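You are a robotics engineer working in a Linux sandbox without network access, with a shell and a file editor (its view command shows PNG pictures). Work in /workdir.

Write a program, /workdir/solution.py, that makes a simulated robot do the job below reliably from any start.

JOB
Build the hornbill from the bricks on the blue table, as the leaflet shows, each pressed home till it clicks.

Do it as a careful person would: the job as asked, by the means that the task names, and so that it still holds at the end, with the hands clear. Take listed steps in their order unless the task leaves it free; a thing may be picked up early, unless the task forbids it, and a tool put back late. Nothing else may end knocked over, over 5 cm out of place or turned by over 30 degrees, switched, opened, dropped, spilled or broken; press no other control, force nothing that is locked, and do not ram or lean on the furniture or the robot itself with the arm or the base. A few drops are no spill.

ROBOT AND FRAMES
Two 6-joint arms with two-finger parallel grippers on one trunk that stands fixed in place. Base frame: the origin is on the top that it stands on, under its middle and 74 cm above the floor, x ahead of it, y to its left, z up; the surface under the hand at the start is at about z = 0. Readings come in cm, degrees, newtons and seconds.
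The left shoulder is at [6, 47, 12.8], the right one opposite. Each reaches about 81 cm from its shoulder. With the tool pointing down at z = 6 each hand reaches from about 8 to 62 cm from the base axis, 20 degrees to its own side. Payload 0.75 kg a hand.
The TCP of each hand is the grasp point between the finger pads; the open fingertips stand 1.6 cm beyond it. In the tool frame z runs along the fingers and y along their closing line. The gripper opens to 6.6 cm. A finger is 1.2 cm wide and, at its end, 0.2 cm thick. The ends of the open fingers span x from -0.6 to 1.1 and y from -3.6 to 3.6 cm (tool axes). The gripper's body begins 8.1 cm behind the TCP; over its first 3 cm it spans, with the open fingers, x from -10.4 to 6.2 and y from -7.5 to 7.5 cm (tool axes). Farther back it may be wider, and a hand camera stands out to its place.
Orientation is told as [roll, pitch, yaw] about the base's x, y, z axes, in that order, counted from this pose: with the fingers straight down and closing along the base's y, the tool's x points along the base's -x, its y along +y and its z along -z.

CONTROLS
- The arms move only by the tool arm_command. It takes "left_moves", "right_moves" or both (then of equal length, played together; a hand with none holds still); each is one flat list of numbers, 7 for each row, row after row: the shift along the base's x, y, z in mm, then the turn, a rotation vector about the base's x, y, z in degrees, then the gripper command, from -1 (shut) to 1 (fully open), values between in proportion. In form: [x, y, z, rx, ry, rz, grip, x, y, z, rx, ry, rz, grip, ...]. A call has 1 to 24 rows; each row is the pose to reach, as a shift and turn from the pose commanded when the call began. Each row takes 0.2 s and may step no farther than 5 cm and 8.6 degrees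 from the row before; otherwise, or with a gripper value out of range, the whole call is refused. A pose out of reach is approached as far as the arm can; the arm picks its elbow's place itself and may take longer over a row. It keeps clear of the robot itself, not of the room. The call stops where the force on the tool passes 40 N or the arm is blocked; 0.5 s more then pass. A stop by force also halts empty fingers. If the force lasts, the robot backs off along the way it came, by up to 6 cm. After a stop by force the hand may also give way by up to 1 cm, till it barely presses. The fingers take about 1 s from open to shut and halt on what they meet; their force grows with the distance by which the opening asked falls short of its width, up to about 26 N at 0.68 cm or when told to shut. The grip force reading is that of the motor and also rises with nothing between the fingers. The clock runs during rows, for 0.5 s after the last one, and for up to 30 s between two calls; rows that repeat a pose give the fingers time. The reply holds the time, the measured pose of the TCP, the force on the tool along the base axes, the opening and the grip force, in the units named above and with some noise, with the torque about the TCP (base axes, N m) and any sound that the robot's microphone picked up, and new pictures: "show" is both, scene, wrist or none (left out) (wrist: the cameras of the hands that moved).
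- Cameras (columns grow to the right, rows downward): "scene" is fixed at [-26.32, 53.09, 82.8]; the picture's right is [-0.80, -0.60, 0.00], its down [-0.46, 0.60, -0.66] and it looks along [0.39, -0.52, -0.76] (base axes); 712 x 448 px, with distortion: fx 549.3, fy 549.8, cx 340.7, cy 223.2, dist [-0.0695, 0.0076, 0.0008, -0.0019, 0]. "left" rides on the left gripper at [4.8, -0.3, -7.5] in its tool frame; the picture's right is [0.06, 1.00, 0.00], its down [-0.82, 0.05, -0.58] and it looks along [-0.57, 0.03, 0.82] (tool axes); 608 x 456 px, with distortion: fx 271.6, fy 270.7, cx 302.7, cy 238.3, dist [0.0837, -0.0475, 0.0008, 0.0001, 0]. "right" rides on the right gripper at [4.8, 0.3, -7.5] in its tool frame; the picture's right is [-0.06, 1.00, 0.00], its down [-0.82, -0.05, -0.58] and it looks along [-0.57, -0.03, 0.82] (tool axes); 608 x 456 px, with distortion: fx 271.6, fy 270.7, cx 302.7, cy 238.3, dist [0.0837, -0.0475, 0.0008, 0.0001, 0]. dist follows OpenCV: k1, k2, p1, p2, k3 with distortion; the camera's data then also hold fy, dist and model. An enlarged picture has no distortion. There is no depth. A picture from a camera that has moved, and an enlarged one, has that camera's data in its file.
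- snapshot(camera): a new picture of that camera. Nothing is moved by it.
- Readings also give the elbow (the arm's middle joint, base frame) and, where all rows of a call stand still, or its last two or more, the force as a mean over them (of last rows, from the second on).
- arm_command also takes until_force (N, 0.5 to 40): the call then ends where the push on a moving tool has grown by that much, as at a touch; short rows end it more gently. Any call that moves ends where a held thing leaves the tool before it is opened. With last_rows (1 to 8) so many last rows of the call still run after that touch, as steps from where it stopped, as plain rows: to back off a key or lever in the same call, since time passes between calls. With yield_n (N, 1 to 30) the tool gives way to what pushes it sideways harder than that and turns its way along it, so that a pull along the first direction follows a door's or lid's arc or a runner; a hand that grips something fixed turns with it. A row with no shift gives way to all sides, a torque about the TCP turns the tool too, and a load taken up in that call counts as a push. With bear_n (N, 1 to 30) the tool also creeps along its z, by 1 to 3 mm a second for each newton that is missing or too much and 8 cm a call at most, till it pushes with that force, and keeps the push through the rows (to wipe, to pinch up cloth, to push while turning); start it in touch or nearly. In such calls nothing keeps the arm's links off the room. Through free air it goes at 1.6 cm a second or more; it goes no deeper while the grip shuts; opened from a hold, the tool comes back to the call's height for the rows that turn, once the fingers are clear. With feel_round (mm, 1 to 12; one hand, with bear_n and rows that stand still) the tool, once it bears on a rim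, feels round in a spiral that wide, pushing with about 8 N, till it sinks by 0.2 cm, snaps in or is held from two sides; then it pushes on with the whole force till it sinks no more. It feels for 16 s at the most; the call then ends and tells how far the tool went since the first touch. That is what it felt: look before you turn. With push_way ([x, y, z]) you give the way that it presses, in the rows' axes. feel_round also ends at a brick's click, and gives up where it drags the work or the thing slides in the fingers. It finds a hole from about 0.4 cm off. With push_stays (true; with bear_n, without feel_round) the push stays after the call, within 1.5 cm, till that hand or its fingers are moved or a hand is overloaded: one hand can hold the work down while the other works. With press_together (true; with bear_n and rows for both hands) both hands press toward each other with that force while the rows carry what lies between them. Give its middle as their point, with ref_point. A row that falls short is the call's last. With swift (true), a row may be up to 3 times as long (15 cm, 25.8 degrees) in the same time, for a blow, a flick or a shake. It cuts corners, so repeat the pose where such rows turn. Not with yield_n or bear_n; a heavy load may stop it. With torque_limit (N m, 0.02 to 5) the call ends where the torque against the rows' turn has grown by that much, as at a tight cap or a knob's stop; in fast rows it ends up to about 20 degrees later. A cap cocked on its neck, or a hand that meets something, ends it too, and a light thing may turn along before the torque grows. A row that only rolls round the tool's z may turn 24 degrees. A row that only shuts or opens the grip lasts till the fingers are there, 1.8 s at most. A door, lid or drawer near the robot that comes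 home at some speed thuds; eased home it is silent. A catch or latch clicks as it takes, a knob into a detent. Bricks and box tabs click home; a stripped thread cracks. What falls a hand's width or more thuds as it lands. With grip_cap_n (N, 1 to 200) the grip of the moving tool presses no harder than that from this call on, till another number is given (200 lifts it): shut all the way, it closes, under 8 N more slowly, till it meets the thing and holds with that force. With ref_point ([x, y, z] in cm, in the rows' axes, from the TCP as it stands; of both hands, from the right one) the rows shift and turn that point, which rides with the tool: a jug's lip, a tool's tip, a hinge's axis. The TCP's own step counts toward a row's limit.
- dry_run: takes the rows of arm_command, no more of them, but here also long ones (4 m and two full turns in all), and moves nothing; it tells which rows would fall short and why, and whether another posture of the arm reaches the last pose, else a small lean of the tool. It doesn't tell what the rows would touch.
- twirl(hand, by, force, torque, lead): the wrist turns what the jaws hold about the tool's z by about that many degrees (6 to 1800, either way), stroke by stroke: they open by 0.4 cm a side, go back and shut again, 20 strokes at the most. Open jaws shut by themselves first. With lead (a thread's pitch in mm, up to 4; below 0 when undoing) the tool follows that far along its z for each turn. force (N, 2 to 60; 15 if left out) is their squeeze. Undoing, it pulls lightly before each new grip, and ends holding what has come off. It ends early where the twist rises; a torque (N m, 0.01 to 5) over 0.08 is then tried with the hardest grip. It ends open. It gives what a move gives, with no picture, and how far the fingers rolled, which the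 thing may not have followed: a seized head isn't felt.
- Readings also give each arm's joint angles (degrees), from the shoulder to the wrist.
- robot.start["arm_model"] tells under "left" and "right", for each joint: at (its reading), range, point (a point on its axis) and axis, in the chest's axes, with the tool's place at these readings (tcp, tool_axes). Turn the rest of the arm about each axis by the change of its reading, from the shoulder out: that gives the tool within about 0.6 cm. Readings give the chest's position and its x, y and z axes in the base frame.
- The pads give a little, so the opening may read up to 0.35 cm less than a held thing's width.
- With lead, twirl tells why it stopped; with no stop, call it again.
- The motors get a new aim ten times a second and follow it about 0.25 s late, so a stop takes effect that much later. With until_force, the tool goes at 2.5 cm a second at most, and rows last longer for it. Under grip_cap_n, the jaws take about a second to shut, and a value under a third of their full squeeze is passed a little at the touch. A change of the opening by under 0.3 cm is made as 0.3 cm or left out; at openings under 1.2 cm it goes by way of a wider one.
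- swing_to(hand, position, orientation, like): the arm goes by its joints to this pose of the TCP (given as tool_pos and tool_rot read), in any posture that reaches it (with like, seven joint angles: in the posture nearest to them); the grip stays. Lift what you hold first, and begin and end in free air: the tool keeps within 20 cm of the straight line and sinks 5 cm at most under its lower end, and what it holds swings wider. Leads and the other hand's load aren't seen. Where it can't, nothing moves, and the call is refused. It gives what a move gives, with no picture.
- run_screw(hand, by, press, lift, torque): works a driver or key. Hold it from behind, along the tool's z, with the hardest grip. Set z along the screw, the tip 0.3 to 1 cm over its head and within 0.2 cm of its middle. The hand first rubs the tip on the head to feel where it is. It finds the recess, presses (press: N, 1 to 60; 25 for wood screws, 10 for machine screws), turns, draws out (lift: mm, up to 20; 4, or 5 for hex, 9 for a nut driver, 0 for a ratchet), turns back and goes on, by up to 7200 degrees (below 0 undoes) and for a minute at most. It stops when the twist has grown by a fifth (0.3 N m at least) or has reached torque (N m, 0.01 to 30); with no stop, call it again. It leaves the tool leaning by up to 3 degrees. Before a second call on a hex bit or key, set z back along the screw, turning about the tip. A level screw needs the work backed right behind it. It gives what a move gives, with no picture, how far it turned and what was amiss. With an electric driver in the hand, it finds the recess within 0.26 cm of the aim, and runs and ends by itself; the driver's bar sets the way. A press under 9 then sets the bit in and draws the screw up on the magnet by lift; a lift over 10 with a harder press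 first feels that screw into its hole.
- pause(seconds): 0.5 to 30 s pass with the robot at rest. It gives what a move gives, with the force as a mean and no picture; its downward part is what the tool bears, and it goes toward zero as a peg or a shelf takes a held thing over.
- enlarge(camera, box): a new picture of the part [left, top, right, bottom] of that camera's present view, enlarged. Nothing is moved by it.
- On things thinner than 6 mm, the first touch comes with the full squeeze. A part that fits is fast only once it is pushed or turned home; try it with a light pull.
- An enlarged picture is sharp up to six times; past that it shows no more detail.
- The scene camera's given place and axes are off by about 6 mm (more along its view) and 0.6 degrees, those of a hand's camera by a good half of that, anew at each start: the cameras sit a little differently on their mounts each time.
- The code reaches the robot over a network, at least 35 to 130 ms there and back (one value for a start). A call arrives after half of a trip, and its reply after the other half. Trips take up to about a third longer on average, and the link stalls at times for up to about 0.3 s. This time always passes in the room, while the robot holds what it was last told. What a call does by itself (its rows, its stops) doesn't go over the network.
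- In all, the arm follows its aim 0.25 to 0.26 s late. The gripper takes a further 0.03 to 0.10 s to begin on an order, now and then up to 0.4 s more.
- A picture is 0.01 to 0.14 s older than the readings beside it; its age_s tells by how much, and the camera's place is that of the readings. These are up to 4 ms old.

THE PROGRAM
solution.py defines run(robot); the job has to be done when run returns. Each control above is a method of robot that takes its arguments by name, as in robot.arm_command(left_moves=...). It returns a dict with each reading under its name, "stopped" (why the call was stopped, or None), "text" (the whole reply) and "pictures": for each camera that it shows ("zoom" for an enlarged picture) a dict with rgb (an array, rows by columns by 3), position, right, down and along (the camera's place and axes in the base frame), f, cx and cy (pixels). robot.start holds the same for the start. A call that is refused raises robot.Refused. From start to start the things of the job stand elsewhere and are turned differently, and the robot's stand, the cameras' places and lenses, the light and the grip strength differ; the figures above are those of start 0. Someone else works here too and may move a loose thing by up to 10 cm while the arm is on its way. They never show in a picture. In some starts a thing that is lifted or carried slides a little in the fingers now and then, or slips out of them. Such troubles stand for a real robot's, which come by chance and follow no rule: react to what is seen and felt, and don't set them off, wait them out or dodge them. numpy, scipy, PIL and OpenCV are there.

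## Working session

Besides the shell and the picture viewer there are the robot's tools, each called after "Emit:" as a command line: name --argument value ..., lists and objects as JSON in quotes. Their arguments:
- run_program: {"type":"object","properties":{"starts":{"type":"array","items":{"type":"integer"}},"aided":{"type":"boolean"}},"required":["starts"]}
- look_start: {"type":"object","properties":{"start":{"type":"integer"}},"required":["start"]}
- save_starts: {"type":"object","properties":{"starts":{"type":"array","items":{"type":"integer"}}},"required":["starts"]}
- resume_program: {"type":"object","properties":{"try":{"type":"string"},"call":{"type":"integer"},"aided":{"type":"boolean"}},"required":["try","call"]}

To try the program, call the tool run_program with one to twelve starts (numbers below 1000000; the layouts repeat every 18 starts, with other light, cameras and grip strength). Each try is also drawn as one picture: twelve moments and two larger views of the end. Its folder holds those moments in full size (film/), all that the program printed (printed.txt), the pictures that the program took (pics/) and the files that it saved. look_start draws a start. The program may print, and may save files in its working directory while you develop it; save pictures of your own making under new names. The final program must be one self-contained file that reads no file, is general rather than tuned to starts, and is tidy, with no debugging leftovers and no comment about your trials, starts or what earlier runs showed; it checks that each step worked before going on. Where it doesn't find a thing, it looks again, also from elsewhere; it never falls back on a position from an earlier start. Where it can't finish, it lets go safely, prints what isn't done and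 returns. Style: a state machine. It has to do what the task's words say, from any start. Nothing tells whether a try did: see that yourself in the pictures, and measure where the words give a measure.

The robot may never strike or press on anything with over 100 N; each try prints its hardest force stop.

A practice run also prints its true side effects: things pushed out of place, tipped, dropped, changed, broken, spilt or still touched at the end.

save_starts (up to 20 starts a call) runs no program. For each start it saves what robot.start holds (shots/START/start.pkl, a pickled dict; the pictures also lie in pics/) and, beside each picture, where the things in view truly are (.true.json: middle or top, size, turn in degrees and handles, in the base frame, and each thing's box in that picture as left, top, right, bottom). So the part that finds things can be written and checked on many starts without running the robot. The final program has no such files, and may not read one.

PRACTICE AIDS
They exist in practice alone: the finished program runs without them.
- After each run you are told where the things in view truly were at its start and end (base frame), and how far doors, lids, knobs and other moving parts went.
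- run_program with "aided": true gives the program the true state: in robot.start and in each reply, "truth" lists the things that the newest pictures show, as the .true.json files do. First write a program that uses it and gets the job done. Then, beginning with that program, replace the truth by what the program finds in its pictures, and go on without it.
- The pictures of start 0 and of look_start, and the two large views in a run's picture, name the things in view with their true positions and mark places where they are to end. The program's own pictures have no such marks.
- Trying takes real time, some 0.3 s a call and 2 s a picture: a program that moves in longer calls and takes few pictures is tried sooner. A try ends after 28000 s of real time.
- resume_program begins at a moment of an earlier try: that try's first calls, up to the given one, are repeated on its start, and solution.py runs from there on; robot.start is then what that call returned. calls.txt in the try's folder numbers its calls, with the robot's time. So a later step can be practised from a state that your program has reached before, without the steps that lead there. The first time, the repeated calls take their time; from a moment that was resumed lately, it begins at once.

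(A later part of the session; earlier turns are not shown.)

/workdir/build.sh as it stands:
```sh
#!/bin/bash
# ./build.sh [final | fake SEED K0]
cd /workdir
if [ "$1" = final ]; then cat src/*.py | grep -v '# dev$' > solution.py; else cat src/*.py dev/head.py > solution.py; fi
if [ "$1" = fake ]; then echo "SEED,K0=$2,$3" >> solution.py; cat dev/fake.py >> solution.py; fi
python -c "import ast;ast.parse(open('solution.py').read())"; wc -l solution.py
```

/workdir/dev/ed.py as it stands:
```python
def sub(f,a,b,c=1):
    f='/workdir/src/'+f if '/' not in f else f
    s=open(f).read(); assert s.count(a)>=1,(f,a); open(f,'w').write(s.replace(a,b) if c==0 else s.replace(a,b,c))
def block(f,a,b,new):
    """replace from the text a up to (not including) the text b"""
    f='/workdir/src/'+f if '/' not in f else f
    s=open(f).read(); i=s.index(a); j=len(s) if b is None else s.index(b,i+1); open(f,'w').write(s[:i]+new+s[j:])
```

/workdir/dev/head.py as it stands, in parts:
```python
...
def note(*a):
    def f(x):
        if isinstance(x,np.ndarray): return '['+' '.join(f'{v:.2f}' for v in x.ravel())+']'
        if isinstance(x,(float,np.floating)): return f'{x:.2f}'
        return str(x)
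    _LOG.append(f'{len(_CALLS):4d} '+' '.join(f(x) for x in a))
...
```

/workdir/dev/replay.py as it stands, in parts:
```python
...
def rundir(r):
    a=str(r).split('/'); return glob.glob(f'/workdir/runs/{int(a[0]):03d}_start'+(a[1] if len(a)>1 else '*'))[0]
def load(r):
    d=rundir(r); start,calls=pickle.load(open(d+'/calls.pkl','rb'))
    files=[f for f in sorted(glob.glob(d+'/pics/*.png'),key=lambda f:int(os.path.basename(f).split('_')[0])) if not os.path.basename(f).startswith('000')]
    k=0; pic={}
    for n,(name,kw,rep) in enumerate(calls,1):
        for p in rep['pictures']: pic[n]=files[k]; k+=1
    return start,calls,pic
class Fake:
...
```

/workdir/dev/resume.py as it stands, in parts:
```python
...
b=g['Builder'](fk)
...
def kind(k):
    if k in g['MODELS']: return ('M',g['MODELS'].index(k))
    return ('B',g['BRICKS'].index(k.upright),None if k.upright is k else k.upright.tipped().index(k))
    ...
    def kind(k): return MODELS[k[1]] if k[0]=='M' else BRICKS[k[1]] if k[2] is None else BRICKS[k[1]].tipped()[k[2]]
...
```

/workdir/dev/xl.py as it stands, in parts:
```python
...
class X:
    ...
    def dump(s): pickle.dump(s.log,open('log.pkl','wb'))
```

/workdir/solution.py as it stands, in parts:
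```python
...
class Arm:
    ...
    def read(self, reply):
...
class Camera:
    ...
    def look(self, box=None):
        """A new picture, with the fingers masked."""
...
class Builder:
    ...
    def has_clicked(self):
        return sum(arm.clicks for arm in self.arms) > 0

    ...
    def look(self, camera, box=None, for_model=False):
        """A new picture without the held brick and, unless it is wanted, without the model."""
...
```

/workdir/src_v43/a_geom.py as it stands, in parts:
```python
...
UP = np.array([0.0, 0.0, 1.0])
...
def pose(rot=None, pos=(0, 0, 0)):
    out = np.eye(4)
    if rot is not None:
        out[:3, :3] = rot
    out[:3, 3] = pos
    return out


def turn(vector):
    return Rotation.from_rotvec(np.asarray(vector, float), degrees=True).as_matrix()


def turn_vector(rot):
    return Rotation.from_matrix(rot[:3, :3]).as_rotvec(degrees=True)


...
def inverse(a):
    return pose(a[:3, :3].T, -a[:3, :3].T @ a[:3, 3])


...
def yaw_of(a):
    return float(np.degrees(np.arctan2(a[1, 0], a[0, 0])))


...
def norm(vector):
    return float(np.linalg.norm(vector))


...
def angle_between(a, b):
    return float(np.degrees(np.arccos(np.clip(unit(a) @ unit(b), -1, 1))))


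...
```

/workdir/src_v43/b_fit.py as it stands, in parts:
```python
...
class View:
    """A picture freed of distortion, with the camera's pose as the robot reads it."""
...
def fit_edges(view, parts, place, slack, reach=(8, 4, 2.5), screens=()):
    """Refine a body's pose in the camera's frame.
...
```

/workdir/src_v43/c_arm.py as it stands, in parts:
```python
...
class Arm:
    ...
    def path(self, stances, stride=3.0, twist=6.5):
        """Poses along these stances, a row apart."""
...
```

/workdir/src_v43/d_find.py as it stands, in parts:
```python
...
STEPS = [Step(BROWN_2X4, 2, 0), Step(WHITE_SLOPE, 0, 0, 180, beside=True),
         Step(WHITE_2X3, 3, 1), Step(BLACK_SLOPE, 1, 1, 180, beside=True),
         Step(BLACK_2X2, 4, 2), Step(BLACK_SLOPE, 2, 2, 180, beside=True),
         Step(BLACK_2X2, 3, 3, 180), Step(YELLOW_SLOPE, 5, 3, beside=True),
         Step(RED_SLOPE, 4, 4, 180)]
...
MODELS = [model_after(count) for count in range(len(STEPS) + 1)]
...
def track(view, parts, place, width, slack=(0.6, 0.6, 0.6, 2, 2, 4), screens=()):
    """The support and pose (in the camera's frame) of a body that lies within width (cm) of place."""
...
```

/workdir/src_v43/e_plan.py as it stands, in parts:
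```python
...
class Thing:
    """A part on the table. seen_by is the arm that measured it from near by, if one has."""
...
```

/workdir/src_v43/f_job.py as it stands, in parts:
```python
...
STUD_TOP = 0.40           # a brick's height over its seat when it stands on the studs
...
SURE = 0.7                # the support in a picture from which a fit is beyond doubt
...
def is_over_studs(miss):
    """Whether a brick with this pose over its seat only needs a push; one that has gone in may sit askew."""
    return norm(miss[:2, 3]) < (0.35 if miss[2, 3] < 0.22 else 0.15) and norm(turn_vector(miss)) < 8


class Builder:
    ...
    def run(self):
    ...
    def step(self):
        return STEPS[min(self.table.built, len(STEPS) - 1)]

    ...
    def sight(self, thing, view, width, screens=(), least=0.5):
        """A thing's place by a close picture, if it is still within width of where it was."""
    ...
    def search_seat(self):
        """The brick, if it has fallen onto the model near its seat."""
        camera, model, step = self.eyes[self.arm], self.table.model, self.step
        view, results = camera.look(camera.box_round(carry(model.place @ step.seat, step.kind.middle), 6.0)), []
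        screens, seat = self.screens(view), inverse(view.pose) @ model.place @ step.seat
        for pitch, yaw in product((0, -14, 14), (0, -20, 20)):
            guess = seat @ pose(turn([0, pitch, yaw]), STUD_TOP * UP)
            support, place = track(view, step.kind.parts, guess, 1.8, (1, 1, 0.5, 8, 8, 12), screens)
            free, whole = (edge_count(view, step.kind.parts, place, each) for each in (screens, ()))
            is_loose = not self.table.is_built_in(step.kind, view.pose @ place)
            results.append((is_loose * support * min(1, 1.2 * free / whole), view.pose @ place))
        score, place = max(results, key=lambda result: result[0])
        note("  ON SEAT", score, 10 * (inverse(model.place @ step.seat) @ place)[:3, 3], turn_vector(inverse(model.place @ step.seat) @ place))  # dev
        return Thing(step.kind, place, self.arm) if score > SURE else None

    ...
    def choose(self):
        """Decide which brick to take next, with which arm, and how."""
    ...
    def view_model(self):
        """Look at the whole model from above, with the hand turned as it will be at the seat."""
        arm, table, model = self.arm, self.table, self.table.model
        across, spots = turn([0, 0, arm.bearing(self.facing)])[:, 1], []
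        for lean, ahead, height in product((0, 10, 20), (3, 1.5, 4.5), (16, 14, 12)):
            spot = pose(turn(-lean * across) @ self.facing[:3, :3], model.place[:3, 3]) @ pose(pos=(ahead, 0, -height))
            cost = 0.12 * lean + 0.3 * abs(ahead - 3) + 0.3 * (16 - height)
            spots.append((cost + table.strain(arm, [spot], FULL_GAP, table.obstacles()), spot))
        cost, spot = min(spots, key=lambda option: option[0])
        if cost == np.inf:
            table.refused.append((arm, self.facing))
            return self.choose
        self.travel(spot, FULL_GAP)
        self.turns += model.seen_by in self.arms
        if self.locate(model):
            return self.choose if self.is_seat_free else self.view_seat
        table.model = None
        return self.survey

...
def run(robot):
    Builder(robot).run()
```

```bash
cd /workdir && cat dev/ed.py dev/resume.py dev/x/go3.py dev/fake.py dev/head.py; python - <<'E'
import sys; sys.path.insert(0,'dev')
from ed import *
sub('f_job.py' if 0 else 'src/f_job.py','''        for pitch, yaw in product((0, -14, 14), (0, -20, 20)):
            guess = seat @ pose(turn([0, pitch, yaw]), STUD_TOP * UP)''','''        for tilt, yaw in product(((0, 0), (0, -14), (0, 14), (-22, 0), (22, 0)), (0, -20, 20)):
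            guess = seat @ pose(turn([*tilt, yaw]), STUD_TOP * UP)''')
sub('src/f_job.py','''        for lean, ahead, height in product((0, 10, 20), (3, 1.5, 4.5), (16, 14, 12)):
            spot = pose(turn(-lean * across) @ self.facing[:3, :3], model.place[:3, 3]) @ pose(pos=(ahead, 0, -height))
            cost = 0.12 * lean + 0.3 * abs(ahead - 3) + 0.3 * (16 - height)
''','''        for lean, swivel, ahead, height in product((0, 10, 20), (0, -12, 12), (3, 1.5, 4.5), (16, 14, 12)):
            axes = turn(-lean * across) @ turn(swivel * UP) @ self.facing[:3, :3]
            spot = pose(axes, model.place[:3, 3]) @ pose(pos=(ahead, 0, -height))
            cost = 0.12 * lean + 0.1 * abs(swivel) + 0.3 * abs(ahead - 3) + 0.3 * (16 - height)
''')
E
```

```text
def sub(f,a,b,c=1):
    f='/workdir/src/'+f if '/' not in f else f
    s=open(f).read(); assert s.count(a)>=1,(f,a); open(f,'w').write(s.replace(a,b) if c==0 else s.replace(a,b,c))
def block(f,a,b,new):
    """replace from the text a up to (not including) the text b"""
    f='/workdir/src/'+f if '/' not in f else f
    s=open(f).read(); i=s.index(a); j=len(s) if b is None else s.index(b,i+1); open(f,'w').write(s[:i]+new+s[j:])
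"""resume.py RUN/START CALL EXPERIMENT.py : solution.py = present src + state of that try after CALL + experiment(b)"""
import sys,pickle,base64,zlib,glob,copy,numpy as np
sys.path.insert(0,'/workdir/dev')
from replay import *
r,upto,exp=sys.argv[1],int(sys.argv[2]),sys.argv[3]
g={}; code=open(rundir(r)+'/solution.py').read().split('# ---- dev only')[0]
exec(compile(code,'sol','exec'),g); fk=Fake(r,upto); g['note']=lambda *a:None
f0=g['Arm'].follow
def follow(s,*a,**k):
    keep=(s.aim,s.lead,s.opening); n=fk.n
    try: return f0(s,*a,**k)
    except Stop:
        if fk.n==n: s.aim,s.lead,s.opening=keep
        raise
g['Arm'].follow=follow
full=open(rundir(r)+'/solution.py').read()
if '# fake slips' in full: exec(full[full.index('SEED,K0='):],g)
b=g['Builder'](fk)
try: b.run()
except Stop: pass
def who(x): return None if x is None else 'scene' if x is b.scene else x.side
def kind(k):
    if k in g['MODELS']: return ('M',g['MODELS'].index(k))
    return ('B',g['BRICKS'].index(k.upright),None if k.upright is k else k.upright.tipped().index(k))
def thing(t): return None if t is None else (kind(t.kind),t.place,who(t.seen_by))
st={k:v for k,v in fk.start.items() if k!='pictures'}
st['pictures']={p:{**d,'rgb':np.zeros_like(d['rgb'])} for p,d in fk.start['pictures'].items()}
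S=dict(start=st,arms=[{k:v for k,v in a.__dict__.items() if k not in('robot',)} for a in b.arms],mounts=[b.eyes[a].mount for a in b.arms],scene=b.scene.first.pose,
  bricks=[thing(t) for t in b.table.bricks],model=thing(b.table.model),leaflet=b.table.leaflet,built=b.table.built,arm=b.arm.side,
  brick=b.table.bricks.index(b.brick) if b.brick in b.table.bricks else thing(b.brick),grip=b.grip,hold=b.hold,miss=b.miss,surveyed=b.surveyed)
blob=base64.b64encode(zlib.compress(pickle.dumps(S))).decode()
src=''.join(open(f).read() for f in sorted(glob.glob('/workdir/src/*.py')))+open('/workdir/dev/head.py').read()
src+='''
import base64,zlib
def _restore(robot):
    S=_pk.loads(zlib.decompress(base64.b64decode("%s")))
    robot.start=S['start']; b=Builder(robot); side={a.side:a for a in b.arms}; side['scene']=b.scene; side[None]=None
    def kind(k): return MODELS[k[1]] if k[0]=='M' else BRICKS[k[1]] if k[2] is None else BRICKS[k[1]].tipped()[k[2]]
    def thing(t): return None if t is None else Thing(kind(t[0]),t[1],side[t[2]])
    for a,d,m in zip(b.arms,S['arms'],S['mounts']): a.__dict__.update(d); a.errors_seen=a.errors_seen or [np.r_[a.lean_error,a.rise_error]]*3; b.eyes[a].mount=m
    b.scene.first.pose=S['scene']; t=b.table
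    t.bricks=[thing(x) for x in S['bricks']]; t.model=thing(S['model']); t.leaflet=S['leaflet']; t.built=S['built']
    b.arm=side[S['arm']]; b.brick=t.bricks[S['brick']] if isinstance(S['brick'],int) else thing(S['brick'])
    b.grip,b.hold,b.miss,b.surveyed=S['grip'],S['hold'],S['miss'],S['surveyed']
    return b
def _run(robot): experiment(_restore(robot))
def say(b,*a):
    rep=_CALLS[-1][2]; s=b.arm.side
    print(*a,rep.get('heard') or '-','F',rep.get(s+'_wrist_force'),'M',rep.get(s+'_moment'),rep.get(s+'_tool_pos'),rep.get(s+'_tool_rot'),rep.get(s+'_finger_gap'))
''' % blob + open(exp).read()
open('/workdir/solution.py','w').write(src); print('ok',len(src),'built',b.table.built,'arm',b.arm.side)
def experiment(b):
    global STOP
    STOP=b.table.built+1; ch=b.choose
    b.choose=lambda: None if b.table.built==STOP else ch()
    b.choose.__name__='choose'; b.prepare=b.choose; b.run()

# fake slips
_B=[]; _init=Builder.__init__
def _i(s,r):
    _init(s,r); _B.append(s); s._rng=np.random.default_rng(int(abs(r.start['left_tool_pos'][0]*1000+r.start['right_tool_rot'][0]*100+r.start['right_wrist_force'][1]*7777))+SEED); s._done=set(); s._in=False
    s._k0=int(s._rng.integers(0,K0))
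Builder.__init__=_i
_fit=Builder.fit_on
def fit_on(s):
    s._in=True; s._mode=s._rng.random()<0.5
    try: return _fit(s)
    finally: s._in=False
Builder.fit_on=fit_on
_follow=Arm.follow
def _f(a,poses,opening=None,pushes=None):
    b=_B[0] if _B else None
    if b and b._in and b.table.built>=b._k0 and b.table.built not in b._done:
        seat=b.table.model.place@b.step.seat
        ok=[k for k,p in enumerate(poses) if b.table.model.distance_to(p[:,3])<7.5 and (inverse(seat)@p@b.hold)[2,3]>2.0]
        travel=norm(poses[0][:3,3]-poses[-1][:3,3])>5
        if ok and (b._mode or not travel):
            k=int(b._rng.choice(ok)); b._done.add(b.table.built)
            _follow(a,poses[:k+1]); rel=inverse(seat)@a.pose@b.hold
            _follow(a,[a.aim]*2,3.8); _follow(a,[a.aim]*2,0)
            note('FAKE',b.table.built,rel[:3,3],turn_vector(rel))
            _follow(a,poses[k:k+2])
            raise Halted('fake slip: the held thing left the tool')
    return _follow(a,poses,opening,pushes)
Arm.follow=_f
MOST_ROUNDS=1
MOST_STATES=75

# ---- dev only
import pickle as _pk, traceback as _tb, time as _time
_LOG=[]; _CALLS=[]; _T0=_time.time()
def note(*a):
    def f(x):
        if isinstance(x,np.ndarray): return '['+' '.join(f'{v:.2f}' for v in x.ravel())+']'
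        if isinstance(x,(float,np.floating)): return f'{x:.2f}'
        return str(x)
    _LOG.append(f'{len(_CALLS):4d} '+' '.join(f(x) for x in a))
class _Rec:
    def __init__(s,r): s.r=r; s.start=r.start; s.Refused=r.Refused
    def __getattr__(s,n):
        def call(**k):
            rep=getattr(s.r,n)(**k); c=dict(rep); c['pictures']={p:{a:b for a,b in d.items() if a!='rgb'} for p,d in rep.get('pictures',{}).items()}
            _CALLS.append((n,k,c))
            if n=='arm_command':
                e=[l for l in rep['text'].split('\n') if not l.startswith(('left_','right_','chest','time','stops so','left joints allow','right joints allow'))]
                if e: note('   >>',e)
            return rep
        return call
_run=run
def run(robot):
    try: _run(_Rec(robot))
    except Exception: _LOG.append(_tb.format_exc()); print(_tb.format_exc()[-600:])
    finally:
        open('log.txt','w').write('\n'.join(_LOG)+'\n'); _pk.dump((robot.start,_CALLS),open('calls.pkl','wb'))
        print('real',round(_time.time()-_T0),'cpu',round(_time.process_time()),'strokes',sum('MISS' in l for l in _LOG),'halts',sum('HALT' in l for l in _LOG))
```

```bash
cd /workdir && cat > dev/x/go4.py <<'E'
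def experiment(b):
    global STOP
    STOP=b.table.built+1; ch=b.choose
    b.choose=lambda: None if b.table.built==STOP else ch()
    b.choose.__name__='choose'
    b.facing,b.is_seat_free,b.table.model.seen_by,b.hold=b.arm.pose,False,None,None
    b.prepare=b.view_model; b.run()
E
python dev/resume.py 43/135 660 dev/x/go4.py
```

```text
ok 118737 built 8 arm right
```

Emit:
resume_program --try "043_start135" --call 660

```text
start 135: the program ran to its end; ended at 1025 s after 96 calls; force stops 0; side effects: none; picture: runs/045_start135/film.png
truly, at the start (base frame, cm): green base plate middle [39.3, -6.1, 0.5], turned 123.0 degrees; brown two-by-four brick middle [23.3, -19.8, 1.2], turned 108.0 degrees; white two-by-two sloped brick middle [17.4, -0.4, 1.2], turned -141.0 degrees; white two-by-three brick middle [40.1, -23.0, 1.2], turned 174.0 degrees; black two-by-two sloped brick middle [19.1, 8.4, 1.2], turned -75.0 degrees; black two-by-two brick middle [26.2, 12.7, 1.2], turned 8.0 degrees; black two-by-two sloped brick middle [27.2, -3.1, 1.2], turned -95.0 degrees; black two-by-two brick middle [18.3, -29.1, 1.2], turned -126.0 degrees; yellow two-by-three sloped brick middle [28.8, 2.4, 1.2], turned 178.0 degrees; red two-by-two sloped brick middle [32.6, 25.1, 1.2], turned 73.0 degrees; leaflet middle [62.2, 6.5, 13.3], turned -92.0 degrees
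truly, at the end (base frame, cm): green base plate middle [36.7, -8.3, 0.5], turned 127.0 degrees; brown two-by-four brick middle [36.7, -8.3, 1.8], turned 127.0 degrees; white two-by-two sloped brick middle [39.6, -12.1, 1.8], turned -53.0 degrees; white two-by-three brick middle [36.2, -7.6, 3.7], turned 127.0 degrees; black two-by-two sloped brick middle [37.7, -9.5, 5.7], turned -53.0 degrees; black two-by-two brick middle [36.7, -8.2, 7.6], turned 37.0 degrees; black two-by-two sloped brick middle [38.6, -10.8, 3.7], turned -53.0 degrees; black two-by-two brick middle [35.7, -7.0, 5.7], turned -53.0 degrees; yellow two-by-three sloped brick middle [34.3, -5.1, 7.6], turned 127.0 degrees; red two-by-two sloped brick middle [35.7, -7.0, 9.5], turned -53.0 degrees
The hornbill is built.
real 755 cpu 19 strokes 15 halts 0
```

```bash
cd /workdir && python dev/sum.py 45 135; python dev/resume.py 43/133 614 dev/x/go4.py
```

```text
[0] step 9: vm view_seat <red2x2s/L 8.26> app gr PUT@24 <red2x2s/R 0.80> app gr fit.............. pr. H0.81/-0.46 NOCLICK TAMP@84 click30 H0.80/-0.04
[93] step 10:
ok 118813 built 6 arm right
```

Emit:
resume_program --try "043_start133" --call 614

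```text
start 133: the program ran to its end; ended at 1067 s after 117 calls; force stops 5, the hardest at 42 N; side effects: none; picture: runs/046_start133/film.png
truly, at the start (base frame, cm): green base plate middle [17.3, -11.1, 0.5], turned -125.0 degrees; brown two-by-four brick middle [34.5, -17.2, 1.2], turned -148.0 degrees; white two-by-two sloped brick middle [39.4, 5.8, 1.2], turned 105.0 degrees; white two-by-three brick middle [29.3, -5.6, 1.2], turned 16.0 degrees; black two-by-two sloped brick middle [35.4, 29.0, 1.2], turned -127.0 degrees; black two-by-two brick middle [35.7, 11.3, 1.2], turned 169.0 degrees; black two-by-two sloped brick middle [17.9, 2.7, 1.2], turned 85.0 degrees; black two-by-two brick middle [34.7, -26.0, 1.2], turned 156.0 degrees; yellow two-by-three sloped brick middle [3.1, -19.7, 1.2], turned 138.0 degrees; red two-by-two sloped brick middle [32.8, 16.8, 1.2], turned 159.0 degrees; leaflet middle [61.9, 5.3, 13.3], turned -88.0 degrees
truly, at the end (base frame, cm): green base plate middle [20.0, -9.3, 0.5], turned -125.0 degrees; brown two-by-four brick middle [20.0, -9.3, 1.8], turned -125.0 degrees; white two-by-two sloped brick middle [17.3, -13.2, 1.8], turned -125.0 degrees; white two-by-three brick middle [20.4, -8.6, 3.7], turned 55.0 degrees; black two-by-two sloped brick middle [19.1, -10.6, 5.7], turned -125.0 degrees; black two-by-two brick middle [20.0, -9.3, 7.6], turned -125.0 degrees; black two-by-two sloped brick middle [18.2, -11.9, 3.7], turned -125.0 degrees; black two-by-two brick middle [20.9, -8.0, 5.7], turned 145.0 degrees; yellow two-by-three sloped brick middle [3.1, -19.7, 1.2], turned 138.0 degrees; red two-by-two sloped brick middle [32.8, 16.8, 1.2], turned 159.0 degrees
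Not done: None. Still to go on: yellow 2x3 slope, red 2x2 slope
real 773 cpu 22 strokes 5 halts 0
```

```bash
cd /workdir && ./build.sh; python dev/sum.py 46 133; grep -E "ON SEAT|HOME|push|state" runs/046_start133/log.txt | cut -c1-140 | head -50
```

```text
1994 solution.py
[0] step 7: vm view_seat TAMP@4 H0.90/3.29 NOCLICK TAMP@16 H0.51/0.89 NOCLICK TAMP@27 H0.77/2.76 NOCLICK DROP@39 vm view_seat <bla2x2b/R 0.92> gr back_off. PUT@55 vm app gr fit... pr. H0.88/-0.48 NOCLICK TAMP@104 click30 H0.89/-0.95
[113] step 8:
   0 state view_model right 6
   3 state view_seat right 6
   4   ON SEAT 0.90 [0.45 -0.75 1.84] [-2.08 0.10 -4.55]
   4 state tamp right 6
   9   push 30 [1.00 0.40 28.50] 0.17 
  10   push 35 [-0.50 -3.50 29.80] 0.17 
  11   push 38 [1.30 0.60 37.40] 0.17 
  15 state inspect right 6
  16   HOME 0.90 [-0.51 0.89 3.29] [-1.85 1.03 -3.77] False
  16 state tamp right 6
  21   push 30 [0.50 1.00 33.20] 0.28 
  22   push 35 [-0.80 -2.00 36.00] 0.28 
  26 state inspect right 6
  27   HOME 0.51 [-0.04 0.09 0.89] [-0.68 -0.39 -0.74] False
  27 state tamp right 6
  32   push 30 [2.10 0.20 28.30] 0.08 
  33   push 35 [2.20 2.40 33.80] 0.07 
  34   push 38 [1.20 1.20 37.50] 0.07 
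  38 state inspect right 6
  39   HOME 0.77 [0.43 0.85 2.76] [-2.09 0.65 -2.65] False
  39 state dropped right 6
  41 state view_model right 6
  44 state view_seat right 6
  45   ON SEAT 0.93 [1.16 0.33 2.44] [-4.13 2.36 -3.50]
  45 state choose right 6
  46 state grasp right 6
  53 state back_off right 6
  55 state put_down right 6
  64 state choose right 6
  65 state view_model right 6
  69 state choose right 6
  70 state approach right 6
  75 state choose right 6
  76 state grasp right 6
  88 state deliver right 6
  88 state fit_on right 6
  97 state press right 6
  98   push 10 [-0.10 1.60 7.30] 0.14 
  99   push 15 [0.60 2.40 10.70] 0.03 
 101 state release right 6
 103 state inspect right 6
 104   HOME 0.88 [0.04 -0.09 -0.48] [-0.31 0.42 0.04] False
 104 state tamp right 6
 109   push 30 [-0.10 0.20 25.60] -0.03 click
 112 state inspect right 6
 113   HOME 0.89 [0.21 0.01 -0.95] [-0.24 -0.26 0.01] True
 113 state choose right 7
```

```bash
cd /workdir && cat > dev/x/home_cases.py <<'E'
"""collect the inputs of measure_seat from recorded runs"""
import sys,glob,re,os; sys.path.insert(0,'/workdir/dev')
from replay import *
def cases(r):
    g={}; full=open(rundir(r)+'/solution.py').read(); code=full.split('# ---- dev only')[0]
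    exec(compile(code,'sol','exec'),g); g['note']=lambda *a:None
    last=max(int(l.split()[0]) for l in open(rundir(r)+'/log.txt') if 'HOME' in l)
    fk=Fake(r,last+1)
    if '# fake slips' in full: exec(full[full.index('SEED,K0='):],g)
    out=[]; B=g['Builder']; old=B.measure_seat
    def hook(self):
        cam=self.eyes[self.arm]; look=cam.look; got={}; mp=self.table.model.place
        def l(box=None): got['v']=look(box); return got['v']
        cam.look=l; res=old(self); del cam.look
        v=got['v']; out.append(dict(run=r,n=fk.n,rgb=v.rgb,f=v.f,c=v.c,valid=v.valid,pose=v.pose,model=mp,built=self.table.built,found=res,miss=self.miss,clicked=self.has_clicked()))
        return res
    B.measure_seat=hook
    try: B(fk).run()
    except Stop: pass
    return out
allc=[]
for r in sys.argv[2:]:
    try: allc+=cases(r)
    except Exception as e: print(r,repr(e))
pickle.dump(allc,open(sys.argv[1],'wb')); print(len(allc))
E
grep -H "HOME" runs/04[2-4]*/log.txt runs/039*/log.txt | awk '$4<0.72' | cut -c1-140
export OMP_NUM_THREADS=1 OPENBLAS_NUM_THREADS=1
(python dev/x/home_cases.py dev/homeA.pkl 43/133 42/156 44/167 44/171 43/135 &
python dev/x/home_cases.py dev/homeB.pkl 44/169 44/174 44/175 44/177 42/160; wait) 2>&1 | tail
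```

```text
runs/042_start156/log.txt: 106   HOME 0.67 [-0.14 0.01 -0.03] [-0.59 -0.12 -0.03] False
runs/042_start156/log.txt: 115   HOME 0.65 [-0.05 -0.09 -0.07] [-0.75 0.19 -0.00] True
runs/042_start156/log.txt: 276   HOME 0.70 [0.06 0.12 0.60] [-0.53 0.48 -0.03] False
runs/042_start156/log.txt: 373   HOME 0.45 [0.64 0.06 1.09] [0.76 5.01 0.01] False
runs/042_start156/log.txt: 375   HOME 0.67 [1.79 -0.08 -1.65] [-0.08 2.36 -0.11] False
runs/042_start156/log.txt: 484   HOME 0.71 [-0.05 -0.04 -0.83] [-0.26 0.20 -0.29] True
runs/042_start157/log.txt:  90   HOME 0.70 [0.05 -0.08 -0.15] [-0.08 -0.01 0.06] True
runs/042_start157/log.txt:  99   HOME 0.70 [0.15 -0.12 -0.31] [-0.16 -0.13 0.05] True
runs/042_start157/log.txt: 343   HOME 0.71 [-0.17 0.11 -0.16] [0.07 0.03 -0.04] True
runs/043_start130/log.txt: 688   HOME 0.67 [-0.57 0.19 0.28] [0.01 -0.83 0.46] False
runs/043_start133/log.txt: 587   HOME 0.52 [-0.52 0.10 0.27] [-0.79 -0.81 -0.44] False
runs/043_start133/log.txt: 599   HOME 0.51 [0.59 0.95 -0.26] [-0.81 0.05 0.37] False
runs/043_start135/log.txt: 599   HOME 0.67 [-0.22 0.02 -0.57] [0.53 -0.61 0.19] False
runs/044_start175/log.txt:  85   HOME 0.69 [0.07 -0.14 -0.20] [-0.25 -0.01 0.09] True
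90
87
```

```bash
cd /workdir && cat > dev/x/home_test.py <<'E'
import sys,glob,pickle,time,numpy as np,cv2
from itertools import product
np.set_printoptions(precision=1, suppress=True, linewidth=170)
h={}; exec(compile(''.join(open(f).read() for f in sorted(glob.glob('/workdir/src/*.py'))),'new','exec'),h); h['note']=lambda *a:None
globals().update(h)
for c in pickle.load(open(sys.argv[1],'rb')):
    view=View.__new__(View); view.rgb,view.f,view.c,view.valid,view.pose=c['rgb'],c['f'],c['c'],c['valid'],c['pose']; view.height,view.width=view.rgb.shape[:2]; view._slopes=None
    model=Thing(MODELS[c['built']],c['model']); step=STEPS[c['built']]
    whole=Builder.sight(None,Thing(MODELS[c['built']+1],model.place),view,0.65)
    if whole is None: print(c['run'],c['n'],'no whole'); continue
    whole=inverse(view.pose)@whole; screens=[(s,whole@seat) for s,seat in model.kind.parts[1:]]
    def rel(brick):
        rest=fit_edges(view,model.kind.parts,whole,(0.2,0.2,0.2,1,1,1),(6,3,2),[(step.kind.solid,brick)])[0]
        m=inverse(rest@step.seat)@brick; return f'{10*m[:3,3]} {turn_vector(m)}'
    b1,s1=fit_edges(view,step.kind.parts,whole@step.seat,(0.1,0.1,0.3,1,1,1),(8,5,3,2),screens); s1=s1.mean()
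    s2,b2=track(view,step.kind.parts,whole@step.seat@pose(pos=0.5*STUD_TOP*UP),0.5,(0.4,0.4,0.3,4,4,5),screens)
    if s1<0.7 or s2>s1+0.03: print(c['run'],c['n'],step.kind.name,f'{s1:.2f}',rel(b1),f'| {s2:.2f}',rel(b2),c['clicked'])
E
export OMP_NUM_THREADS=1 OPENBLAS_NUM_THREADS=1
(python dev/x/home_test.py dev/homeA.pkl > v/sa.txt & python dev/x/home_test.py dev/homeB.pkl > v/sb.txt; wait); cat v/sa.txt v/sb.txt | cut -c1-170
```

```text
43/133 587 black 2x2 brick 0.52 [-0.5  0.1  0.3] [-0.8 -0.8 -0.4] | 0.82 [0.5 0.6 2.3] [-1.1 -3.3 -5.6] False
43/133 599 black 2x2 brick 0.51 [ 0.6  1.  -0.3] [-0.8  0.   0.4] | 0.88 [-0.7  0.9  3.3] [-3.5  1.7 -5.4] False
42/156 106 brown 2x4 brick 0.67 [-0.1  0.  -0. ] [-0.6 -0.1 -0. ] | 0.67 [-0.1 -0.  -0. ] [-0.7 -0.1 -0. ] False
42/156 115 brown 2x4 brick 0.65 [-0.1 -0.1 -0.1] [-0.7  0.2 -0. ] | 0.65 [-0.  -0.2 -0. ] [-0.9  0.2  0. ] True
42/156 276 black 2x2 slope 0.70 [0.1 0.1 0.6] [-0.5  0.5 -0. ] | 0.71 [-0.   0.   0.7] [-0.8  0.5 -0. ] False
42/156 373 black 2x2 slope 0.45 [ 0.8 -0.1  0.6] [-0.1  0.9  0.2] | 0.69 [ 0.6 -0.1  1.1] [0.5 4.9 0.1] False
42/156 375 black 2x2 slope 0.67 [ 1.8 -0.1 -1.7] [-0.1  2.4 -0.1] | 0.77 [ 0.8 -0.1 -0.5] [-0.   4.8 -0.1] False
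42/156 402 no whole
42/156 404 no whole
43/135 599 yellow 2x3 slope 0.67 [-0.2  0.  -0.6] [ 0.5 -0.6  0.2] | 0.81 [ 0.2  0.  -0.6] [0.6 1.9 0.2] False
44/175 85 brown 2x4 brick 0.69 [ 0.1 -0.1 -0.2] [-0.3 -0.   0.1] | 0.69 [ 0.1 -0.2 -0.2] [-0.4 -0.   0.1] True
42/160 526 yellow 2x3 slope 0.73 [-0.6 -0.   0.3] [ 0.3 -0.7  0.1] | 0.85 [ 0.1  0.  -0.1] [ 0.4  1.9 -0. ] False
```

```bash
cd /workdir && for f in runs/03[3-9]*/log.txt runs/04*/log.txt; do grep -A8 "ON SEAT" $f | awk -v f=$f '/ON SEAT/{s=$0; n=0} /state tamp/{if(s&&n==0){t=s}} {n++} /ON SEAT/{n=0} /click/{if(t){print f, t, "CLICK"; t=""}} END{if(t)print f,t,"none"}' ; done | cut -c1-150
```

```text
runs/034_start117/log.txt  216   ON SEAT 0.78 [-0.29 -0.16 0.51] [-2.19 -0.23 -0.57] CLICK
runs/036_start132/log.txt  307   ON SEAT 0.93 [0.83 0.68 2.92] [-1.22 0.79 -1.00] CLICK
runs/036_start134/log.txt  232   ON SEAT 0.73 [0.86 0.47 -18.12] [-0.02 0.20 -0.32] none
runs/036_start136/log.txt  821   ON SEAT 0.80 [0.82 1.11 1.93] [0.87 -1.58 -0.21] CLICK
runs/037_start132/log.txt  310   ON SEAT 0.95 [-0.22 1.20 2.94] [-0.62 -0.99 -4.13] none
runs/037_start141/log.txt  442   ON SEAT 0.72 [-0.13 0.60 -17.87] [0.48 0.63 0.02] none
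runs/039_start151/log.txt  338   ON SEAT 0.82 [1.43 0.23 -1.46] [0.34 0.75 0.10] CLICK
runs/043_start133/log.txt  575   ON SEAT 0.88 [0.40 3.26 1.61] [0.06 -0.46 -5.30] none
runs/043_start138/log.txt  338   ON SEAT 0.87 [-1.25 0.00 0.24] [-0.22 -0.70 -0.19] CLICK
runs/046_start133/log.txt    4   ON SEAT 0.90 [0.45 -0.75 1.84] [-2.08 0.10 -4.55] none
```

```bash
cd /workdir && python - <<'E'
import sys; sys.path.insert(0,'dev')
from ed import *
block('f_job.py','def is_over_studs','class Builder','''def is_over_studs(miss):
    """Whether a brick with this pose over its seat only needs a push; one that has gone in may sit aslant."""
    is_square = abs(yaw_of(miss)) < 2.5 and angle_between(miss[:3, 2], UP) < 8
    return is_square and norm(miss[:2, 3]) < (0.35 if miss[2, 3] < 0.22 else 0.15)


''')
block('f_job.py','        whole = inverse(view.pose) @ whole\n','    def search_seat','''        whole, parts = inverse(view.pose) @ whole, step.kind.parts
        seat, screens = whole @ step.seat, [(solid, whole @ at) for solid, at in model.kind.parts[1:]]
        brick, support = fit_edges(view, parts, seat, (0.1, 0.1, 0.3, 1, 1, 1), (8, 5, 3, 2), screens)
        loose = track(view, parts, seat @ pose(pos=STUD_TOP / 2 * UP), 0.5, (0.4, 0.4, 0.3, 4, 4, 5), screens)
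        support, brick = loose if support.mean() < min(SURE, loose[0] - 0.15) else (support.mean(), brick)
        rest = fit_edges(view, model.kind.parts, whole, (0.2, 0.2, 0.2, 1, 1, 1), (6, 3, 2), [(step.kind.solid, brick)])[0]
        if support > 0.55:
            model.place, self.miss = view.pose @ whole, inverse(rest @ step.seat) @ brick
        note("  HOME", support, 10 * self.miss[:3, 3], turn_vector(self.miss), self.has_clicked())  # dev
        return support > 0.55

''')
E
./build.sh; cat src/a_geom.py
```

```text
1997 solution.py
import copy
from functools import cache
from itertools import product

import cv2
import numpy as np
from scipy.spatial.transform import Rotation

# ----------------------------------------------------------------------------
# Poses (4 x 4 matrices, centimetres, degrees)
# ----------------------------------------------------------------------------

UP = np.array([0.0, 0.0, 1.0])
FINGERS_DOWN = np.diag([-1.0, 1.0, -1.0])


def pose(rot=None, pos=(0, 0, 0)):
    out = np.eye(4)
    if rot is not None:
        out[:3, :3] = rot
    out[:3, 3] = pos
    return out


def turn(vector):
    return Rotation.from_rotvec(np.asarray(vector, float), degrees=True).as_matrix()


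def turn_vector(rot):
    return Rotation.from_matrix(rot[:3, :3]).as_rotvec(degrees=True)


def flat_pose(x, y, yaw, z=0.0):
    return pose(turn([0, 0, yaw]), (x, y, z))


def inverse(a):
    return pose(a[:3, :3].T, -a[:3, :3].T @ a[:3, 3])


def carry(a, points):
    return np.asarray(points, float) @ a[:3, :3].T + a[:3, 3]


def yaw_of(a):
    return float(np.degrees(np.arctan2(a[1, 0], a[0, 0])))


def wrap(angle):
    return (angle + 180.0) % 360.0 - 180.0


def norm(vector):
    return float(np.linalg.norm(vector))


def unit(vector):
    vector = np.asarray(vector, float)
    return vector / np.maximum(np.linalg.norm(vector, axis=-1, keepdims=True), 1e-9)


def angle_between(a, b):
    return float(np.degrees(np.arccos(np.clip(unit(a) @ unit(b), -1, 1))))


def turn_onto(a, b):
    """The least rotation that takes direction a to direction b."""
    return turn(unit(np.cross(a, b)) * angle_between(a, b))


# ----------------------------------------------------------------------------
# The bricks
# ----------------------------------------------------------------------------

PITCH, BRICK_H, PLATE_H, LIP_H = 1.6, 1.92, 0.64, 0.66
STUD_R, HOLE_R, STUD_H, PLAY = 0.462, 0.296, 0.42, 0.02
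WALL, TUBE_R, BORE_R = 0.28, 0.64, 0.46


class Solid:
    """A convex side profile (x, z) drawn out along y, with hollow studs on top and tubes below."""

    def __init__(self, profile, half_width, studs=(), tubes=(), step=0.16):
        profile = np.array(profile, float)
        self.studs = np.array(studs, float).reshape(-1, 2)
        self.top = profile[:, 1].max()
        self.half = np.array([np.abs(profile[:, 0]).max(), half_width])
        self.corners = np.array([(x, y, z) for x, z in profile for y in (-half_width, half_width)])
        normals, offsets, lines = [(0, 1, 0), (0, -1, 0)], [half_width] * 2, []
        for (x0, z0), (x1, z1) in zip(profile, np.roll(profile, -1, axis=0)):
            normals.append(unit([z1 - z0, 0, x0 - x1]))
            offsets.append(normals[-1] @ (x0, 0, z0))
            lines.append(((x0, -half_width, z0), (x0, half_width, z0)))
            lines += [((x0, y, z0), (x1, y, z1)) for y in (-half_width, half_width)]
        self.normals, self.offsets = np.array(normals, float), np.array(offsets)
        if len(tubes):
            inner = np.array([(1, 1, 0), (1, -1, 0), (-1, -1, 0), (-1, 1, 0)]) * np.r_[self.half - WALL, 0]
            lines += zip(inner, np.roll(inner, 1, axis=0))
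        points, tangents = [], []
        for a, b in np.array(lines):
            count = max(1, round(norm(b - a) / step))
            points.append(a + np.outer((np.arange(count) + 0.5) / count, b - a))
            tangents.append(np.tile(unit(b - a), (count, 1)))
        rims = [(x, y, self.top + z, radius) for x, y in self.studs
                for radius, z in ((STUD_R, STUD_H), (HOLE_R, STUD_H), (STUD_R, 0.0))]
        for x, y, z, radius in rims + [(x, 0, 0, radius) for x in tubes for radius in (TUBE_R, BORE_R)]:
            a = np.linspace(0, 2 * np.pi, round(2 * np.pi * radius / step), endpoint=False)
            points.append(np.c_[x + radius * np.cos(a), y + radius * np.sin(a), 0 * a + z])
            tangents.append(np.c_[-np.sin(a), np.cos(a), 0 * a])
        self.points, self.tangents = np.concatenate(points), np.concatenate(tangents)
        self.hull = np.concatenate([self.corners] + [rim[::2] for rim in points[len(lines):][:len(rims):3]])

    def distance(self, points):
        """How far points (in this solid's frame) lie outside it and its studs, at the least."""
        studs = STUD_H * (self.normals[:, 2] > 0.99) * (len(self.studs) > 0)
        return (points @ self.normals.T - self.offsets - studs).max(-1)

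    def hides(self, points, eye, grow=-0.012):
        """Which points (in this solid's frame) it hides from the eye."""
        rays = eye - points
        room = self.offsets + grow - points @ self.normals.T
        rate = rays @ self.normals.T
        rate[np.abs(rate) < 1e-9] = 1e-9
        t = room / rate
        hidden = np.where(rate < 0, t, 0).max(1).clip(0) < np.where(rate > 0, t, 1).min(1).clip(None, 1)
        if len(self.studs):
            rise = np.where(np.abs(rays[:, 2]) < 1e-9, 1e-9, rays[:, 2])
            ends = (np.array([[self.top], [self.top + STUD_H + grow]]) - points[:, 2]) / rise
            t0, t1 = ends.min(0).clip(0), ends.max(0).clip(None, 1)
            pick = np.flatnonzero((t0 < t1) & ~hidden)
            flat = rays[pick, None, :2]
            away = self.studs[None] - points[pick, None, :2]
            t = (away * flat).sum(2) / np.maximum((flat ** 2).sum(2), 1e-9)
            t = np.clip(t, t0[pick, None], t1[pick, None])
            hidden[pick] = (((away - t[..., None] * flat) ** 2).sum(2) < (STUD_R + grow) ** 2).any(1)
        return hidden


def brick_solid(long, wide=2, height=BRICK_H, sloped=False, underside=False):
    """Its origin is the middle of its foot; a slope falls toward +x from one row of studs."""
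    x, y = long * PITCH / 2 - PLAY, wide * PITCH / 2 - PLAY
    top = [(x, LIP_H), (PITCH - x, height)] if sloped else [(x, height)]
    studs = [((i - (long - 1) / 2) * PITCH, (j - (wide - 1) / 2) * PITCH)
             for i in range(1 if sloped else long) for j in range(wide)]
    tubes = [(i - long / 2) * PITCH for i in range(1, long) if underside]
    return Solid([(-x, 0), (x, 0), *top, (-x, height)], y, studs, tubes)
```

```bash
cd /workdir && awk '$1>=367 && $1<=625' runs/043_start131/log.txt | awk '!/seen/ || $(NF-5)>0.4' | cut -c1-170 | head -70
```

```text
 367 HALT fake slip: the held thing left the tool
 367 state dropped left 5
 369 state view_model left 5
 372 seen left green base plate [0.00 0.00 0.00] 0.77 [20.69 8.10 -0.07] 65.12 0.14
 372 learn green base plate [0.10 -0.20 -0.52] lean [2.67 -0.85 0.00] -0.13
 372 state view_seat left 5
 373   ON SEAT 0.42 [4.00 5.11 2.11] [5.94 1.11 13.59]
 373 state look_round left 5
 378 state survey left 5
 589 state choose right 5
 590 plan black 2x2 brick right 1.62 [100.71 38.04 0.75 140.85 24.62 -13.33]   
 590 state approach right 5
 599   sight 0.80 [1.49 -1.44 -0.58 2.35 -2.78 -3.16]
 599 learn black 2x2 brick [1.49 -1.44 -3.16] lean [-3.25 -1.03 0.00] -0.20
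 599 state choose right 5
 599 state survey right 5
 606 seen scene black 2x2 brick [0.00 0.00 0.00] 0.81 [0.67 -10.62 -0.70] 61.59 1.29
 614 state choose right 5
 615 plan black 2x2 brick right 1.10 [98.83 36.37 0.75 142.76 13.19 -7.14]   
 615 state approach right 5
 620 seen right black 2x2 brick [0.00 0.00 0.00] 0.89 [-0.21 -11.10 -0.23] 58.89 1.71
 620 learn black 2x2 brick [-0.77 0.13 -2.69] lean [-2.40 -2.52 0.00] -0.02
 620 state choose right 5
 620 state survey right 5
```

```bash
cd /workdir && python - <<'E'
import sys; sys.path.insert(0,'dev')
from replay import *
start,calls,pic=load('43/131')
ns=[n for n in pic if 373<n<600 and calls[n-1][0]=='snapshot']
print([(n,calls[n-1][1]['camera'][0]) for n in ns])
hand=[n for n in ns if calls[n-1][1]['camera']!='scene']
print(' '.join(map(str,hand)))
open('v/ns.txt','w').write(' '.join(map(str,[n for n in ns if calls[n-1][1]['camera']=='scene'][:1]+hand[:11])))
E
python dev/replay.py 043/131 v/a.png 4 440 $(cat v/ns.txt)
```

```text
[(374, 'l'), (382, 's'), (394, 's'), (402, 'l'), (410, 's'), (423, 'l'), (430, 's'), (442, 'l'), (447, 's'), (452, 'r'), (458, 's'), (465, 'r'), (473, 's'), (481, 'r'), (489, 's'), (497, 'l'), (502, 's'), (510, 'l'), (515, 's'), (523, 'l'), (528, 's'), (537, 'l'), (544, 's'), (555, 'r'), (560, 's'), (569, 'r'), (573, 's'), (577, 'r'), (582, 's'), (587, 'r'), (597, 'r')]
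374 402 423 442 452 465 481 497 510 523 537 555 569 577 587 597
```

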